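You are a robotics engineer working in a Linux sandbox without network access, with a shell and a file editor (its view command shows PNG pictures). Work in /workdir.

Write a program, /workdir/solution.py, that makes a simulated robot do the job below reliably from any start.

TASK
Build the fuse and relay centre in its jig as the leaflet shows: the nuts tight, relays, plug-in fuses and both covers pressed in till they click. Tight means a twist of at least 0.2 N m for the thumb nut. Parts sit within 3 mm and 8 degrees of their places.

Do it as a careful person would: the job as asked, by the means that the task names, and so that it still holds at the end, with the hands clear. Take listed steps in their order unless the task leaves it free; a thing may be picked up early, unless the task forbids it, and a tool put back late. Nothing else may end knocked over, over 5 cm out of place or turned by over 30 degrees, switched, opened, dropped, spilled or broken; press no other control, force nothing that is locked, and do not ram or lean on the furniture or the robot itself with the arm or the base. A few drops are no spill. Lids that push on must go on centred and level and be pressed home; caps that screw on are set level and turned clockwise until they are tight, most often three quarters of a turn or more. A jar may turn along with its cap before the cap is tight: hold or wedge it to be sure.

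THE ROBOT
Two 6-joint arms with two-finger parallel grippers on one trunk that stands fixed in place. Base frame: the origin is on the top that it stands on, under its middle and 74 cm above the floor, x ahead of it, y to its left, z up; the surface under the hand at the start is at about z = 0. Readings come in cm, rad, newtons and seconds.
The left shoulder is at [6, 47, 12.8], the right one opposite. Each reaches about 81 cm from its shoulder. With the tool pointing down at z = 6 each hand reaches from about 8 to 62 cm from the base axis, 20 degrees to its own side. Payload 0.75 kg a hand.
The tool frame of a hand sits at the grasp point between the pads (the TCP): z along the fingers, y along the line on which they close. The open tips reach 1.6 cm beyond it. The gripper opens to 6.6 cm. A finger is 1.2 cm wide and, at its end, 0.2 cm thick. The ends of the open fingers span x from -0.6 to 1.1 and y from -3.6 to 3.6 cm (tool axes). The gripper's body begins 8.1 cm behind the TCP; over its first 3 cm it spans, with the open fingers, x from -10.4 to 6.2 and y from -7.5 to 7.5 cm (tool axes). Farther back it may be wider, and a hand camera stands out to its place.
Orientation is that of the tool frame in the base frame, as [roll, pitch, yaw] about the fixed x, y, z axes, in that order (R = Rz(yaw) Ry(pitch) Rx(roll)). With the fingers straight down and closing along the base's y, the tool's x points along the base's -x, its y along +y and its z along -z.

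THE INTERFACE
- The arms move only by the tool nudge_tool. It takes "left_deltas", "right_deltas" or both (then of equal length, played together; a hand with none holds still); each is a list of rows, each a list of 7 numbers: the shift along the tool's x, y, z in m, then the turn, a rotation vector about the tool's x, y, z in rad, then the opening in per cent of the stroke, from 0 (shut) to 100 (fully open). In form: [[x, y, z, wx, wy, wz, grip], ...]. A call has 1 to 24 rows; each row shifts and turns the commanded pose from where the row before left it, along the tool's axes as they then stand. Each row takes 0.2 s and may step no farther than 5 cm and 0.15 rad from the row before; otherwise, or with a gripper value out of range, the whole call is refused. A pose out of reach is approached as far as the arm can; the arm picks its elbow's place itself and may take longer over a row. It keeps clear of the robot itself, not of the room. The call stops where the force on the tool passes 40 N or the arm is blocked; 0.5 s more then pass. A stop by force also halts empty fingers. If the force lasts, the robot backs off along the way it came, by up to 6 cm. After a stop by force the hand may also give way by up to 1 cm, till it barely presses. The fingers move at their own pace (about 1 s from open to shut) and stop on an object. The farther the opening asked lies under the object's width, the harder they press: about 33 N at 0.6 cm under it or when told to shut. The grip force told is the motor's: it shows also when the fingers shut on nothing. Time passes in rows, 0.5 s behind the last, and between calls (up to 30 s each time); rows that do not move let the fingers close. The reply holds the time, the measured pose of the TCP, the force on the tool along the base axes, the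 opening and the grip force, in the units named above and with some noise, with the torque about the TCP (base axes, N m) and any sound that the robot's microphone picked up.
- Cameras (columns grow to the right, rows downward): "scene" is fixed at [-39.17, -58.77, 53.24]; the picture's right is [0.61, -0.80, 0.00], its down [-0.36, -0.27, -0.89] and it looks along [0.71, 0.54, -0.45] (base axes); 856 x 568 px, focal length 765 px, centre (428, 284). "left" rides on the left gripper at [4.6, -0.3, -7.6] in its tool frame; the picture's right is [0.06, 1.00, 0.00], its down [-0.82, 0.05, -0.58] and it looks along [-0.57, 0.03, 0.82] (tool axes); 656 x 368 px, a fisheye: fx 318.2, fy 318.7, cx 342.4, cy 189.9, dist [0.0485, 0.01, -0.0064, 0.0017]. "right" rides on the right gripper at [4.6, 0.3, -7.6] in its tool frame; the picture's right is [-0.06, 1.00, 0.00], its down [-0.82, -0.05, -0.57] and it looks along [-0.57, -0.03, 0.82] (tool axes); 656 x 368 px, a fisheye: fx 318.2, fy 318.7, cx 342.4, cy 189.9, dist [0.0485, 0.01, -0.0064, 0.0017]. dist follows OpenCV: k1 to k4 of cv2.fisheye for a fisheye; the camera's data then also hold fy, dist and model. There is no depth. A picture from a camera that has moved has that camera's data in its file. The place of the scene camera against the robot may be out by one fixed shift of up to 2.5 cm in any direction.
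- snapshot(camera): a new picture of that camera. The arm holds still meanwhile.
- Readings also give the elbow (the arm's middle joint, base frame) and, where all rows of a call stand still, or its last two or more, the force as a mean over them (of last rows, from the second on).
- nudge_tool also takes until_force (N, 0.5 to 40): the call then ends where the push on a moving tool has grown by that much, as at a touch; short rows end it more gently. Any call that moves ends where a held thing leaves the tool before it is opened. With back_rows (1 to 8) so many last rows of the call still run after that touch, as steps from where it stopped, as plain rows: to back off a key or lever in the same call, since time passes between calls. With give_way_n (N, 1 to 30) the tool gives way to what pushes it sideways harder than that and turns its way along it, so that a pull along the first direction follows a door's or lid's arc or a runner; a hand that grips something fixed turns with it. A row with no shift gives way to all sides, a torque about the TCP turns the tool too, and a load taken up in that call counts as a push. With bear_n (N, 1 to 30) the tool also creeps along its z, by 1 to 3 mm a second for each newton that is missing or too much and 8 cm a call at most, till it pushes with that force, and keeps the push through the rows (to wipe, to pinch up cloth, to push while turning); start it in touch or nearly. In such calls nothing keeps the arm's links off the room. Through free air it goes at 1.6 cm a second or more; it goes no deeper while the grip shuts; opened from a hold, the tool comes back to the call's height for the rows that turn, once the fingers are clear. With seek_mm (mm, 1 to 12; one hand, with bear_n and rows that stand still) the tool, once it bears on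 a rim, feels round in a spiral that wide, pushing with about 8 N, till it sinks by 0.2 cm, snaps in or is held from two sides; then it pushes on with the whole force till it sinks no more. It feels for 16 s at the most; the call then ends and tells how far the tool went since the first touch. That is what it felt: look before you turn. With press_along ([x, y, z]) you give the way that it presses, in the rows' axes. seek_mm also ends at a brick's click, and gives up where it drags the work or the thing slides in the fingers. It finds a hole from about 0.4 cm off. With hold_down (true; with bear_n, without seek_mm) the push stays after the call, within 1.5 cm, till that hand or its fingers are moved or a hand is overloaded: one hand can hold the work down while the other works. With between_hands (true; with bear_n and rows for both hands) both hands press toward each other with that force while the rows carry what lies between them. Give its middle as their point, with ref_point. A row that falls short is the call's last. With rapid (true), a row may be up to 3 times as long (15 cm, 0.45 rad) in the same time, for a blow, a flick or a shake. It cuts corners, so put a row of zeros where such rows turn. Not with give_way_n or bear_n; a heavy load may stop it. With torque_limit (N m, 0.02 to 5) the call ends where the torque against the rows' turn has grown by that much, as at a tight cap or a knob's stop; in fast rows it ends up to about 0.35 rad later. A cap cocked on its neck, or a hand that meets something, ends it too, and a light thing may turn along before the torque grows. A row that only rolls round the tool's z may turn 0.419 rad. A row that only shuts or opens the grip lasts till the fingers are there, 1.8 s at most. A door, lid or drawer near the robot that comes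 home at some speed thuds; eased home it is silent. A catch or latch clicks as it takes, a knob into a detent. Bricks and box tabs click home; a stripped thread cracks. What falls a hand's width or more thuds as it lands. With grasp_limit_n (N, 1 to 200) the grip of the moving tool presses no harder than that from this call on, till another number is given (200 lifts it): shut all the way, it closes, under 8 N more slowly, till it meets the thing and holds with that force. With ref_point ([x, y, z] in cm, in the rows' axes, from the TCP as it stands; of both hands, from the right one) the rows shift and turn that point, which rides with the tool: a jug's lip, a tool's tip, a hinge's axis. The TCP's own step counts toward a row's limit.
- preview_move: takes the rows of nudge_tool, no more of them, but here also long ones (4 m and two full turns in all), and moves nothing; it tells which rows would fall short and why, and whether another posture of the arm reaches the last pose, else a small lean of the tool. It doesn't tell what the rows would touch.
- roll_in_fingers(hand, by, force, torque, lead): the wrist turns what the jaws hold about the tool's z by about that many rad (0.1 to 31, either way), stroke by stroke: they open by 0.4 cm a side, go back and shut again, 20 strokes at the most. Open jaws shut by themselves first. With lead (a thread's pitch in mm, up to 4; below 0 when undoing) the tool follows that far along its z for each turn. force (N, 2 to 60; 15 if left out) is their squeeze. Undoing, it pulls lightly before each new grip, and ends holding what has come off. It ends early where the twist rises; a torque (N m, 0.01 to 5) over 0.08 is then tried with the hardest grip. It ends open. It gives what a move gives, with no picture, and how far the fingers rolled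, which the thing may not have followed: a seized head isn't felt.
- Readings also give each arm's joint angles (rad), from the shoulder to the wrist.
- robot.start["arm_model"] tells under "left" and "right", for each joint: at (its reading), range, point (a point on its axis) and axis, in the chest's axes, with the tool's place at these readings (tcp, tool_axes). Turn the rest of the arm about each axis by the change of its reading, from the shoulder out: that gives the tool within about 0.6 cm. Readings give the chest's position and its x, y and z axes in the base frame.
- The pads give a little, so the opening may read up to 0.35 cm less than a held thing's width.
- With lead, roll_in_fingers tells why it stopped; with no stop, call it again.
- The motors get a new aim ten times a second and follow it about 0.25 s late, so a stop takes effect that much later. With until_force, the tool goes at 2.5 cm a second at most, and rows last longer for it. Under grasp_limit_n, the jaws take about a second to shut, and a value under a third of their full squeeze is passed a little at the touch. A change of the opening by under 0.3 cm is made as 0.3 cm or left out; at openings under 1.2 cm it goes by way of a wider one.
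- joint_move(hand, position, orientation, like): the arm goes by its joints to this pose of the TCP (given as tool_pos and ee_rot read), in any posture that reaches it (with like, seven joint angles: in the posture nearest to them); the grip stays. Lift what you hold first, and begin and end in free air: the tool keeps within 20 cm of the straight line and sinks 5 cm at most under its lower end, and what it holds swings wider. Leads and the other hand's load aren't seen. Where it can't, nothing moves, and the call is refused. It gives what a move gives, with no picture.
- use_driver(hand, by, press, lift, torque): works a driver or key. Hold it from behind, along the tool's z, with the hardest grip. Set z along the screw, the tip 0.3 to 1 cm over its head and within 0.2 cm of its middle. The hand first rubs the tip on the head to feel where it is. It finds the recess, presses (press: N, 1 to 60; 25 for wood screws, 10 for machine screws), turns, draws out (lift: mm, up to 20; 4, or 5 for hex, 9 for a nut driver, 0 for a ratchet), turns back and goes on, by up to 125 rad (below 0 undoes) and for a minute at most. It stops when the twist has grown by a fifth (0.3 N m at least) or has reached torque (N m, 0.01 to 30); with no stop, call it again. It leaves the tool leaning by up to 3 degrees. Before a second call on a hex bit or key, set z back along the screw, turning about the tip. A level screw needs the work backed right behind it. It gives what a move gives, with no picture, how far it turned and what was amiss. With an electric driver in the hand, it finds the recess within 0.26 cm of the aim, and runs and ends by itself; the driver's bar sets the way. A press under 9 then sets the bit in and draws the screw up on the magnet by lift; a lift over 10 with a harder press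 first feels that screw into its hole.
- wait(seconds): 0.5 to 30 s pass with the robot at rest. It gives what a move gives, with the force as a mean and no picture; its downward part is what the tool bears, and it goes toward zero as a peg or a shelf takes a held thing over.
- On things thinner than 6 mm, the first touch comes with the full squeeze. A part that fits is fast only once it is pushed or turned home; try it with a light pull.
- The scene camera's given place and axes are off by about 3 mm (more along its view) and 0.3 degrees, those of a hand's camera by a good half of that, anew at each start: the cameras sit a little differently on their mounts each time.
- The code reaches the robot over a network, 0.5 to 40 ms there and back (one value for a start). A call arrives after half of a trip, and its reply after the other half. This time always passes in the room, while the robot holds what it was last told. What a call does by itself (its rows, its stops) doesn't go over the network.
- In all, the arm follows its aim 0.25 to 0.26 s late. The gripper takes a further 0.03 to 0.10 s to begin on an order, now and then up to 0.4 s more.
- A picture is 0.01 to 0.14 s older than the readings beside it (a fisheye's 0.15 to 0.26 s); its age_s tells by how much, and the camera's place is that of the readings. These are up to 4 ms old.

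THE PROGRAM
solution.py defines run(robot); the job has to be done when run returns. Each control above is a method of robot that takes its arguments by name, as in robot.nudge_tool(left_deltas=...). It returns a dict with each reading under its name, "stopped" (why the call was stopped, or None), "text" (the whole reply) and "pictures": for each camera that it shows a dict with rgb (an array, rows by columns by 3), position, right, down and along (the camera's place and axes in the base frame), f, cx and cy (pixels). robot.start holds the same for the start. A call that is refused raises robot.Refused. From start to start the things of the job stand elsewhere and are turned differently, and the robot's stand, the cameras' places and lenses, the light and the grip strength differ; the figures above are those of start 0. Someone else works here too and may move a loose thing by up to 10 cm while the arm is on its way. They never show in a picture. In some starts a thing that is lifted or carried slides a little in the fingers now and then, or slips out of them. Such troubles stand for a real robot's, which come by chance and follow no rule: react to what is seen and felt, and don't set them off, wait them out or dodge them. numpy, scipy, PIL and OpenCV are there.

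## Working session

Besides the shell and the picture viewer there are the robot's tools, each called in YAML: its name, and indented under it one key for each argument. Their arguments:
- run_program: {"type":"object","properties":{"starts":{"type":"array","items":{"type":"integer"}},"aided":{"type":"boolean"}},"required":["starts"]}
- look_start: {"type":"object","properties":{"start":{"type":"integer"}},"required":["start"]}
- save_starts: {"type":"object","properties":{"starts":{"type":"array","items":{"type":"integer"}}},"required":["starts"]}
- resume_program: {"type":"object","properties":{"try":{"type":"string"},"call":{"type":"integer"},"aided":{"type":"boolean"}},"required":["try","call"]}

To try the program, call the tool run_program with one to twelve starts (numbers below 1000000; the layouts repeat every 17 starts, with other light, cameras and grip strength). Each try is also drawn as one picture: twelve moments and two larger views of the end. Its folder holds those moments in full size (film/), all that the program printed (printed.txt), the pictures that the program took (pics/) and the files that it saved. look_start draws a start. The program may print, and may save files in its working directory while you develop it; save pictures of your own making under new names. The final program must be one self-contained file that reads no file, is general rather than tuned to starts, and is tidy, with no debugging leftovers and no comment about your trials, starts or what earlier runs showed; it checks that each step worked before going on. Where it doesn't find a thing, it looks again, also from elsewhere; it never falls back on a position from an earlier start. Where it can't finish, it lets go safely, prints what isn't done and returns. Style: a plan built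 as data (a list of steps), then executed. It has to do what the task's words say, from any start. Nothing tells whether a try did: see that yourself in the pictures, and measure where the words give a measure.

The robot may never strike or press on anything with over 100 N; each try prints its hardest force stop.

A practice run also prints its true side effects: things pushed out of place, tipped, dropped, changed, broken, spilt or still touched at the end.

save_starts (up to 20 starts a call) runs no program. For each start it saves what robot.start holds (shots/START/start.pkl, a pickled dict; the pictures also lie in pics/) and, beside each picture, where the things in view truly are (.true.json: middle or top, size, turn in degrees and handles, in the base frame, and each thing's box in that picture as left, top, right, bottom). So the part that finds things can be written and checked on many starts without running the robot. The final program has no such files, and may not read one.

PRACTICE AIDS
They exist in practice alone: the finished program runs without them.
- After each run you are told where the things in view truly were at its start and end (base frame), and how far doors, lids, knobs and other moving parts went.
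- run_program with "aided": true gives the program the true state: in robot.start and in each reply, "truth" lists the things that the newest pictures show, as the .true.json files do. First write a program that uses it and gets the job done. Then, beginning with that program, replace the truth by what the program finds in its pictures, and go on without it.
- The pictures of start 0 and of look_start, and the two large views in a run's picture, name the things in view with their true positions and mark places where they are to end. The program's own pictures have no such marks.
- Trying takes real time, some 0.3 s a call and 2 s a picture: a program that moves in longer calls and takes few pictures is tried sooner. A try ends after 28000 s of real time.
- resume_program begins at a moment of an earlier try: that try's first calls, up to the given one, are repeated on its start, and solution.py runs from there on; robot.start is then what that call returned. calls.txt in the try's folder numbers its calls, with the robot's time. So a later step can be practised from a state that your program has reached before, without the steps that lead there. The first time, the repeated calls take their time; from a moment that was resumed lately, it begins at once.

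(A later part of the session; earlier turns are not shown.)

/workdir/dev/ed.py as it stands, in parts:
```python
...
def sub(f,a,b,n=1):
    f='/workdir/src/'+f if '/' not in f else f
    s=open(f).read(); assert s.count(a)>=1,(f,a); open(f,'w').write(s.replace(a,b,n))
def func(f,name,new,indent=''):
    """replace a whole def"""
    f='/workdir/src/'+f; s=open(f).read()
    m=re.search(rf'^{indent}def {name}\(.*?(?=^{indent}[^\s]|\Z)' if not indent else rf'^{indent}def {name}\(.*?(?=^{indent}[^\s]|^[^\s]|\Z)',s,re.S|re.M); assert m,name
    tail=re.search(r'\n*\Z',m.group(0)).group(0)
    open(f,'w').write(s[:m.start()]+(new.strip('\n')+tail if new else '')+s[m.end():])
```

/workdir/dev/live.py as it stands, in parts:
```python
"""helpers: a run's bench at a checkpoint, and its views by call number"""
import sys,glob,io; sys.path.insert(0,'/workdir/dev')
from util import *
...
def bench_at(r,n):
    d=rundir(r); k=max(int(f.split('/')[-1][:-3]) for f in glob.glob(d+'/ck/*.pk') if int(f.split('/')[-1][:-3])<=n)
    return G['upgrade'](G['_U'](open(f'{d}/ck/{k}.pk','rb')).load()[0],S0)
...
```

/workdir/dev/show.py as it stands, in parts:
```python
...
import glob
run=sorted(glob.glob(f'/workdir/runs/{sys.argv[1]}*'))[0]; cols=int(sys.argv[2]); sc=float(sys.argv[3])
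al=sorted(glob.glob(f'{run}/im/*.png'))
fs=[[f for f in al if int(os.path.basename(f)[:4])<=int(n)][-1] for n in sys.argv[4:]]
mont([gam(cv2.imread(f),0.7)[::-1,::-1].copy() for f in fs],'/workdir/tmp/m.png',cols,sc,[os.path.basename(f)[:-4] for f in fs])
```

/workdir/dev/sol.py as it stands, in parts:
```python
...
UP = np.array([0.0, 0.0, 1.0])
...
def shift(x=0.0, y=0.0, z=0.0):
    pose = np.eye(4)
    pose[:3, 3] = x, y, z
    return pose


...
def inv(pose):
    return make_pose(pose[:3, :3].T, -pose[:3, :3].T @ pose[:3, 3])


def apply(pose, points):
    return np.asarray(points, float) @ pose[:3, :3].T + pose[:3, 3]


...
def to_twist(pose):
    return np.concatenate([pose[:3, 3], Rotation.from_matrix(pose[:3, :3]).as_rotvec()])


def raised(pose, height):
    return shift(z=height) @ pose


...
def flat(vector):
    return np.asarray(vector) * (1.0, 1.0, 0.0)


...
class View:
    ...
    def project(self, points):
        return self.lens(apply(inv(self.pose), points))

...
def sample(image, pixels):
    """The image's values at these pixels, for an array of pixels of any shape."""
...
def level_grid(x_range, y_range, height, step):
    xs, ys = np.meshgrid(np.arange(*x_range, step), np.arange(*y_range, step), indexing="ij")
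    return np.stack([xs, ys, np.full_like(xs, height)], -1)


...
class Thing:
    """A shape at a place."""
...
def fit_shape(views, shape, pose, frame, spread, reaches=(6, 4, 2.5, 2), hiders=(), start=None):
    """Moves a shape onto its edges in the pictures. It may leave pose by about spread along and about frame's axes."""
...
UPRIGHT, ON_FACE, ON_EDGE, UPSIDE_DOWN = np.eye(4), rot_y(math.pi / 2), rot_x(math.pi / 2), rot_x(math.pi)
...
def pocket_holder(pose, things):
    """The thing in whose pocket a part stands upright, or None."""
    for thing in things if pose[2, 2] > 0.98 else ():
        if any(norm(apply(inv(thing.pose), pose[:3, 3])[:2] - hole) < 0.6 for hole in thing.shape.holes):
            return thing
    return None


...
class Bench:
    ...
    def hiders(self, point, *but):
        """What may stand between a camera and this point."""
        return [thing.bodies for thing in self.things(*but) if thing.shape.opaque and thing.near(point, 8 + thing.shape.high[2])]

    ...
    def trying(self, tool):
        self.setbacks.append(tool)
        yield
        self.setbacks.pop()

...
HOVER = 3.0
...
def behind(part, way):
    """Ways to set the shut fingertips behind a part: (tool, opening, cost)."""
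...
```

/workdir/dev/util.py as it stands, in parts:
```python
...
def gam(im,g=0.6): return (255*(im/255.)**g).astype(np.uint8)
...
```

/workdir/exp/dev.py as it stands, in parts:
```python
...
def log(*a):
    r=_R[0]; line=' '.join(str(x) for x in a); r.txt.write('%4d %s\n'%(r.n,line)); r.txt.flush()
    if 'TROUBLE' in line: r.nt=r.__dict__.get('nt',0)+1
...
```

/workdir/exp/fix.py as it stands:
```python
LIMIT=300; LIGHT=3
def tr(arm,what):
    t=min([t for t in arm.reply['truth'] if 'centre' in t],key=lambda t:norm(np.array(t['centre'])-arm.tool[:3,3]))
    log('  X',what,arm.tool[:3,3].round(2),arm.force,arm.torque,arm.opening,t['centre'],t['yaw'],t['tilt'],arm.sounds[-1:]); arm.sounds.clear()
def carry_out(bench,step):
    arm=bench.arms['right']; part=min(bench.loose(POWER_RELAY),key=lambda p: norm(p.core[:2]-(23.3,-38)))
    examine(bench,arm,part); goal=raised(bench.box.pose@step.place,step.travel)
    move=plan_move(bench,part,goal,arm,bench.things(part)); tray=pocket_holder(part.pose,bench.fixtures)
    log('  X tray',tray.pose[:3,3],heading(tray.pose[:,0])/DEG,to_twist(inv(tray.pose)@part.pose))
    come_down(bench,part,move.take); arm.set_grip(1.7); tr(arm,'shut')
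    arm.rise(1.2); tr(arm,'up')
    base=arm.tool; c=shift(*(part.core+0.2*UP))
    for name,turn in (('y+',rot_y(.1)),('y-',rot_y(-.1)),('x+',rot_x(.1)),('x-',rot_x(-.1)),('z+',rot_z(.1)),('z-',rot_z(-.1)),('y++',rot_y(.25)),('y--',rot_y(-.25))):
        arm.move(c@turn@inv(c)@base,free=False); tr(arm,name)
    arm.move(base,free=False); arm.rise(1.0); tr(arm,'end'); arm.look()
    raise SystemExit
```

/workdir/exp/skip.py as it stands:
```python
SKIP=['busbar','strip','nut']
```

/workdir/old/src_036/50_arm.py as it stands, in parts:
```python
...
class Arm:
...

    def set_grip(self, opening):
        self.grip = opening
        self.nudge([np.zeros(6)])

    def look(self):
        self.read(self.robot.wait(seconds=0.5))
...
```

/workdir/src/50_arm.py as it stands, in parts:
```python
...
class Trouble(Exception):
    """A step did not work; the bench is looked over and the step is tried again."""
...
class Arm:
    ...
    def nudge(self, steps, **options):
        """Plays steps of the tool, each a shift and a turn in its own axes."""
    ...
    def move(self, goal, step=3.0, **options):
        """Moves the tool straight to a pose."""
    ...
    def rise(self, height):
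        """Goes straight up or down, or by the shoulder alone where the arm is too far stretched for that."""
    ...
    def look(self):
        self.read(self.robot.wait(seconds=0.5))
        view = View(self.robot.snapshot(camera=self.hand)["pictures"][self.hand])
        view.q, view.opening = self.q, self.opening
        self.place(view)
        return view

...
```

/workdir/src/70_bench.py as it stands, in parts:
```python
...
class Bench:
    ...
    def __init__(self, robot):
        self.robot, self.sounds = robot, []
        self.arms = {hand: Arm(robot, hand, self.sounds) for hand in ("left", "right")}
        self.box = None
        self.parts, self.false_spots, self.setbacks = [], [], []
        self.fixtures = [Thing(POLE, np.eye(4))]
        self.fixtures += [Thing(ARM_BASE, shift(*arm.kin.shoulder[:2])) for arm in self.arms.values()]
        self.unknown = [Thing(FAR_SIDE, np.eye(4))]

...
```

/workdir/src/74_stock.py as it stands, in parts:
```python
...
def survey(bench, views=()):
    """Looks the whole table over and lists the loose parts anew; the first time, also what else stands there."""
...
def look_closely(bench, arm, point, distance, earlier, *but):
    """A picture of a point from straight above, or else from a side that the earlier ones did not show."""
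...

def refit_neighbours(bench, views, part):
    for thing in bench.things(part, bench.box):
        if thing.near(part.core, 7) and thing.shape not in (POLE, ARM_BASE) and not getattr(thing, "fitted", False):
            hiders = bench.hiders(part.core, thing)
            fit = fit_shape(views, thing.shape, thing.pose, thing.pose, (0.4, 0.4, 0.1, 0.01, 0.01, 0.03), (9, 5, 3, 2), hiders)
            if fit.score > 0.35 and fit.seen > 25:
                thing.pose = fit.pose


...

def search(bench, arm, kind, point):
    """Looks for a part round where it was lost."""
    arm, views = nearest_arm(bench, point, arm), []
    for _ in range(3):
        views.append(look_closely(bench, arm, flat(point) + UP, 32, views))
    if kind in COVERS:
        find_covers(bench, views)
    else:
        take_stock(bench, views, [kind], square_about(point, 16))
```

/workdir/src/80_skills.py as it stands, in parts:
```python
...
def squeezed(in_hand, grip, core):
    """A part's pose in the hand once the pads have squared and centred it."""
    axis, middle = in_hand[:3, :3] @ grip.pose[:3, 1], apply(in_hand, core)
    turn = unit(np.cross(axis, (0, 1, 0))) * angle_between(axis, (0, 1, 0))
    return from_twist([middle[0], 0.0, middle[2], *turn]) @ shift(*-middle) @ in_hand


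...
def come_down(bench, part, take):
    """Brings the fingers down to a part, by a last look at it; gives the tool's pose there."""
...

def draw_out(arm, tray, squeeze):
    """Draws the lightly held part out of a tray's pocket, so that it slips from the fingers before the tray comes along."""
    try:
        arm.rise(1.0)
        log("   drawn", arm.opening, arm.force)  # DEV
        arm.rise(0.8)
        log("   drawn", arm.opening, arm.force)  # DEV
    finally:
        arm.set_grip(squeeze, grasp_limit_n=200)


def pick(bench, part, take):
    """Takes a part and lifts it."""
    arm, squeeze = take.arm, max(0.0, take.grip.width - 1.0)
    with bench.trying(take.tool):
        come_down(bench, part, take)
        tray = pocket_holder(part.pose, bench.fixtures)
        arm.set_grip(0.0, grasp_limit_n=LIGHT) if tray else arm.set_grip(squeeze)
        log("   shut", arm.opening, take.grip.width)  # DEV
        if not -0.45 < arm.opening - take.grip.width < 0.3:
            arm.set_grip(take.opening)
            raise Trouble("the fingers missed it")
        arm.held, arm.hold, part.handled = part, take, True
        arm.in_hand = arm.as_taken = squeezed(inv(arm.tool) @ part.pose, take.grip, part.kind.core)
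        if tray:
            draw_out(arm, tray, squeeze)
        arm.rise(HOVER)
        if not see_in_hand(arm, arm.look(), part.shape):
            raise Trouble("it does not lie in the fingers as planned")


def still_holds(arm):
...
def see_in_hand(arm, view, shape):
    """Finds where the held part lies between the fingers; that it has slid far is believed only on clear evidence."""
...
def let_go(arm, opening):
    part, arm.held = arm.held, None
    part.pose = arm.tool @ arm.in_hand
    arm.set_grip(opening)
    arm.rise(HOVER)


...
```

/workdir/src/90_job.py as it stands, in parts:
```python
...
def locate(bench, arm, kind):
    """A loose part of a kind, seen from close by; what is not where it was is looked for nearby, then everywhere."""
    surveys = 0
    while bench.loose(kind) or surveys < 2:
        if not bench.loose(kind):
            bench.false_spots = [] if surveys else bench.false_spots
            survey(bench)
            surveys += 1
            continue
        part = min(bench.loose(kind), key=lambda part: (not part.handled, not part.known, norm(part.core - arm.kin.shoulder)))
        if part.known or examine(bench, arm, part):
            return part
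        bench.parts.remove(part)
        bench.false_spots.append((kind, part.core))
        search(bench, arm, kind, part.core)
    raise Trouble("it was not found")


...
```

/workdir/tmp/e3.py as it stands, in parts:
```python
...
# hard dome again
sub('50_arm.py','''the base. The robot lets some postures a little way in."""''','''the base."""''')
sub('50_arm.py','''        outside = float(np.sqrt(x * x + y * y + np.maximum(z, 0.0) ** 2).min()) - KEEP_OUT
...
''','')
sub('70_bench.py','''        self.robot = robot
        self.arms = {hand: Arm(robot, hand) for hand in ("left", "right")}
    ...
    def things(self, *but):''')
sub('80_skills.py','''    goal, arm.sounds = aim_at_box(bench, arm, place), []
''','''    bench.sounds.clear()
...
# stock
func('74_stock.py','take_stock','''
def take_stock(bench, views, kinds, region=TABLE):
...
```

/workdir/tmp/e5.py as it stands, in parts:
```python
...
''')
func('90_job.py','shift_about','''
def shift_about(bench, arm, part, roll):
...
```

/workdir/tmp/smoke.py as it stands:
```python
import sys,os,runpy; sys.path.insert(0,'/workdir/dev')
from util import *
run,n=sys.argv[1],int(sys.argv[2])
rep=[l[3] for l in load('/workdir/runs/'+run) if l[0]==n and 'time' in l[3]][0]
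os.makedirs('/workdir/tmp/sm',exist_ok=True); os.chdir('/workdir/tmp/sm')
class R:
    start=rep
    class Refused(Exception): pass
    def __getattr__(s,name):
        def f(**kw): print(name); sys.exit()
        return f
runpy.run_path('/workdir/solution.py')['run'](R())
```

```bash
cd /workdir; python3 - <<'E'
import sys; sys.path.insert(0,'dev')
from ed import *
func('50_arm.py','set_grip','''
    def set_grip(self, opening):
        self.grip = opening
        self.nudge([np.zeros(6)])
''','    ')
func('80_skills.py','draw_out','''
def draw_out(arm, tray):
    """Rocks the held part out of a tray's pocket, where it may be wedged, till the tray is seen to stay behind."""
    start, part = arm.tool, arm.held
    lifted, middle = raised(start, 1.0), shift(*part.core + UP)
    for angle in (0.11, 0.17, 0.23):
        turns = [about(side * angle) for about in (rot_y, rot_x, rot_z) for side in (1, -1)]
        for turn in [UPRIGHT, *turns, UPRIGHT]:
            arm.move(middle @ turn @ inv(middle) @ lifted, free=False)
        arm.rise(1.5)
        view = arm.look()
        fit = refit_thing([view], tray, [Thing(part.shape, view.tool @ arm.in_hand).bodies])
        log("   tray %.2f" % fit.score, arm.force, to_twist(inv(tray.pose) @ fit.pose).round(2))  # DEV
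        if fit.score > 0.42:
            tray.pose = fit.pose
            return
    arm.move(start, 0.7, free=False)
    let_go(arm, arm.hold.opening)
    raise Trouble("it is stuck in its tray")
''')
func('80_skills.py','pick','''
def pick(bench, part, take):
    """Takes a part and lifts it."""
    arm = take.arm
    with bench.trying(take.tool):
        come_down(bench, part, take)
        arm.set_grip(max(0.0, take.grip.width - 1.0))
        log("   shut", arm.opening, take.grip.width)  # DEV
        if not -0.45 < arm.opening - take.grip.width < 0.3:
            arm.set_grip(take.opening)
            raise Trouble("the fingers missed it")
        arm.held, arm.hold, part.handled = part, take, True
        arm.in_hand = arm.as_taken = squeezed(inv(arm.tool) @ part.pose, take.grip, part.kind.core)
        tray = pocket_holder(part.pose, bench.fixtures)
        if tray:
            draw_out(arm, tray)
        arm.rise(HOVER)
        if not see_in_hand(arm, arm.look(), part.shape):
            raise Trouble("it does not lie in the fingers as planned")
''')
sub('74_stock.py','''def refit_neighbours(''','''def refit_thing(views, thing, hiders):
    return fit_shape(views, thing.shape, thing.pose, thing.pose, (0.4, 0.4, 0.1, 0.01, 0.01, 0.03), (9, 5, 3, 2), hiders)


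def refit_neighbours(''')
sub('74_stock.py','''            hiders = bench.hiders(part.core, thing)
            fit = fit_shape(views, thing.shape, thing.pose, thing.pose, (0.4, 0.4, 0.1, 0.01, 0.01, 0.03), (9, 5, 3, 2), hiders)
''','''            fit = refit_thing(views, thing, bench.hiders(part.core, thing))
''')
E
echo "LIMIT=420" > exp/fix.py; echo "SKIP=['busbar','strip','nut','micro','fuse','cover']" > exp/skip.py; python3 dev/build.py exp/rec.py exp/dev.py exp/skip.py exp/fix.py
```

```text
2446 lines
```

resume_program:
  try: "040_start13"
  call: 110
  aided: true

```text
start 13: the program ran to its end; ended at 377 s after 166 calls; force stops 1, the hardest at 40 N; side effects: none; picture: runs/042_start13/film.png
truly, at the start (base frame, cm): copper busbar middle [19.1, 6.0, 0.7], turned 76.0 degrees; strip fuse middle [13.2, 13.4, 0.9], turned 172.0 degrees; strip fuse middle [60.1, 22.6, 0.7], turned 81.0 degrees; power relay middle [23.3, -38.0, 2.7], turned 0.0 degrees; power relay middle [26.8, -50.2, 1.3], turned 26.0 degrees; micro relay middle [14.6, -14.6, 0.8], turned -91.0 degrees; micro relay middle [8.2, -22.4, 0.8], turned 179.0 degrees; plug-in fuse middle [29.1, -56.1, 0.5], turned 77.0 degrees; plug-in fuse middle [13.3, -35.8, 0.5], turned -163.0 degrees; plug-in fuse middle [39.7, -7.3, 0.7], turned -12.0 degrees; plug-in fuse middle [41.6, -20.0, 0.5], turned 76.0 degrees; plug-in fuse middle [38.0, -26.3, 0.5], turned -119.0 degrees; plug-in fuse middle [30.6, -27.8, 0.5], turned 114.0 degrees; thumb nut middle [37.5, 16.0, 1.1], turned -9.0 degrees; thumb nut middle [42.6, 5.3, 1.1], turned -179.0 degrees; thumb nut middle [11.8, -7.3, 1.1], turned -119.0 degrees
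truly, at the end (base frame, cm): copper busbar middle [19.1, 6.0, 0.7], turned 76.0 degrees; strip fuse middle [13.2, 13.4, 0.9], turned 172.0 degrees; strip fuse middle [60.1, 22.6, 0.7], turned 81.0 degrees; power relay middle [33.1, -6.8, 3.7], turned 90.0 degrees; power relay middle [27.8, -6.8, 3.7], turned -90.0 degrees; micro relay middle [14.6, -14.6, 0.8], turned -91.0 degrees; micro relay middle [8.2, -22.4, 0.8], turned 179.0 degrees; plug-in fuse middle [29.1, -56.1, 0.5], turned 77.0 degrees; plug-in fuse middle [13.3, -35.8, 0.5], turned -163.0 degrees; plug-in fuse middle [39.7, -7.3, 0.7], turned -12.0 degrees; plug-in fuse middle [41.6, -20.0, 0.5], turned 76.0 degrees; plug-in fuse middle [38.0, -26.3, 0.5], turned -119.0 degrees; plug-in fuse middle [30.6, -27.8, 0.5], turned 114.0 degrees; thumb nut middle [37.5, 16.0, 1.1], turned -9.0 degrees; thumb nut middle [42.6, 5.3, 1.1], turned -179.0 degrees; thumb nut middle [11.8, -7.3, 1.1], turned -119.0 degrees
END troubles 0 t=377 calls=276 cpu=6 real=183
```

```bash
cd /workdir; R=$(ls -d runs/* | tail -1); grep -E "tray|TROU|measure|pressed|move " $R/log.txt | cut -c1-150 | head -14
```

```text
 119   move True right cost 0.88 tilts 5 0 width 2.78 [33.3 -6.5  6. ]
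 140    tray 0.81 [ 0.9  0.6 -5.4] [-0.29 -0.18  0.01 -0.01  0.    0.  ]
 164    measure power relay, far row [ 0.04 -0.02  0.34] angle 2.5 score 0.56 seen 63
 179    pressed [-0.06 -0.04  0.52] [ 0.3 -1.   3.2] ['heard: snap'] stopped in row 2 (right hand): the force on the tool passed its limit at 40 N (th
 188   move False right cost 1.62 tilts 1 0 width 2.78 [ 44.2 -54.3   2.2]
 213   move True right cost 1.50 tilts 50 38 width 2.78 [28.1 -7.6  5.4]
 254    measure power relay, near row [-0.09 -0.05  0.33] angle 1.6 score 0.47 seen 55
 270    pressed [-0.08 -0.04  0.46] [3.  1.7 7.1] ['heard: snap'] None
```

```bash
cd /workdir; python3 - <<'E'
import sys; sys.path.insert(0,'dev')
from ed import *
sub('74_stock.py','''def search(bench''','''def look_elsewhere(bench):
    """Pictures of the whole table, from other places each time."""
    views = []
    for arm in bench.arms.values():
        for x, y in itertools.product((12, 32, 52), (10, 28, 46)):
            point = flat(bench.chance.uniform(-6, 6, 3)) + (x, y * arm.side, 1.0)
            with contextlib.suppress(Trouble):
                views.append(look_closely(bench, arm, point, 30, []))
    return views


def search(bench''')
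sub('70_bench.py','''        self.box = None
''','''        self.box, self.chance = None, np.random.default_rng(0)
''')
sub('90_job.py','''            survey(bench)
''','''            survey(bench, look_elsewhere(bench) if surveys else ())
''')
E
cat > dev/colours.py <<'E'
"""python3 dev/colours.py RUNPREFIX: rectified box from the picture after the last fuse was checked"""
import sys,re; sys.path.insert(0,'/workdir/dev')
from live import *
T=[]
for d in sorted(glob.glob(f'/workdir/runs/{sys.argv[1]}*')):
    L=[l for l in open(d+'/log.txt') if 'CKPT stud cover' in l]
    if not L: continue
    n=int(L[0].split()[0]); b=bench_at(d,n); v=view(d,b,n)
    g=level_grid((-6,6),(-15,15),5.0,0.09); P=apply(b.box.pose,g)
    im=np.clip(sample(v.image,v.project(P)),0,255).astype(np.uint8)
    im=gam(np.ascontiguousarray(im[::-1,::-1,::-1]),0.7); cv2.putText(im,d.split('start')[1],(2,12),0,0.45,(255,255,255)); T.append(im); live_L=globals().get('_L'); 
while len(T)%3: T.append(T[0]*0)
cv2.imwrite('/workdir/tmp/m.png',np.vstack([np.hstack(T[i:i+3]) for i in range(0,len(T),3)])); print(T[0].shape)
E
echo "SKIP=[]" > exp/skip.py; echo "LIMIT=3200" > exp/fix.py; python3 dev/build.py exp/rec.py exp/dev.py exp/fix.py; export OMP_NUM_THREADS=1 OPENBLAS_NUM_THREADS=1; timeout 500 python3 dev/colours.py 036 2>&1 | tail -3
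```

```text
2454 lines
(134, 334, 3)
```

View /workdir/tmp/m.png

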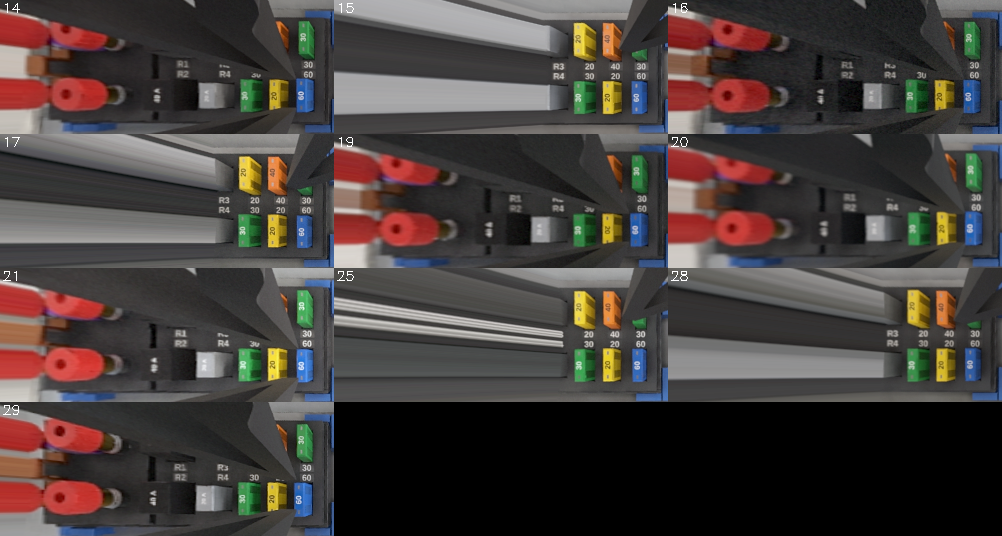

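```bash
cd /workdir; rm -rf old/src_043; cp -r src old/src_043; df -h /workdir | tail -1; python3 tmp/smoke.py 034_start1 949 2>&1 | tail -2 | cut -c1-200
```

```text
/dev/vda        252G  6.2G   75G   8% /
wait
END troubles 0 t=1317 calls=949 cpu=1 real=0
```

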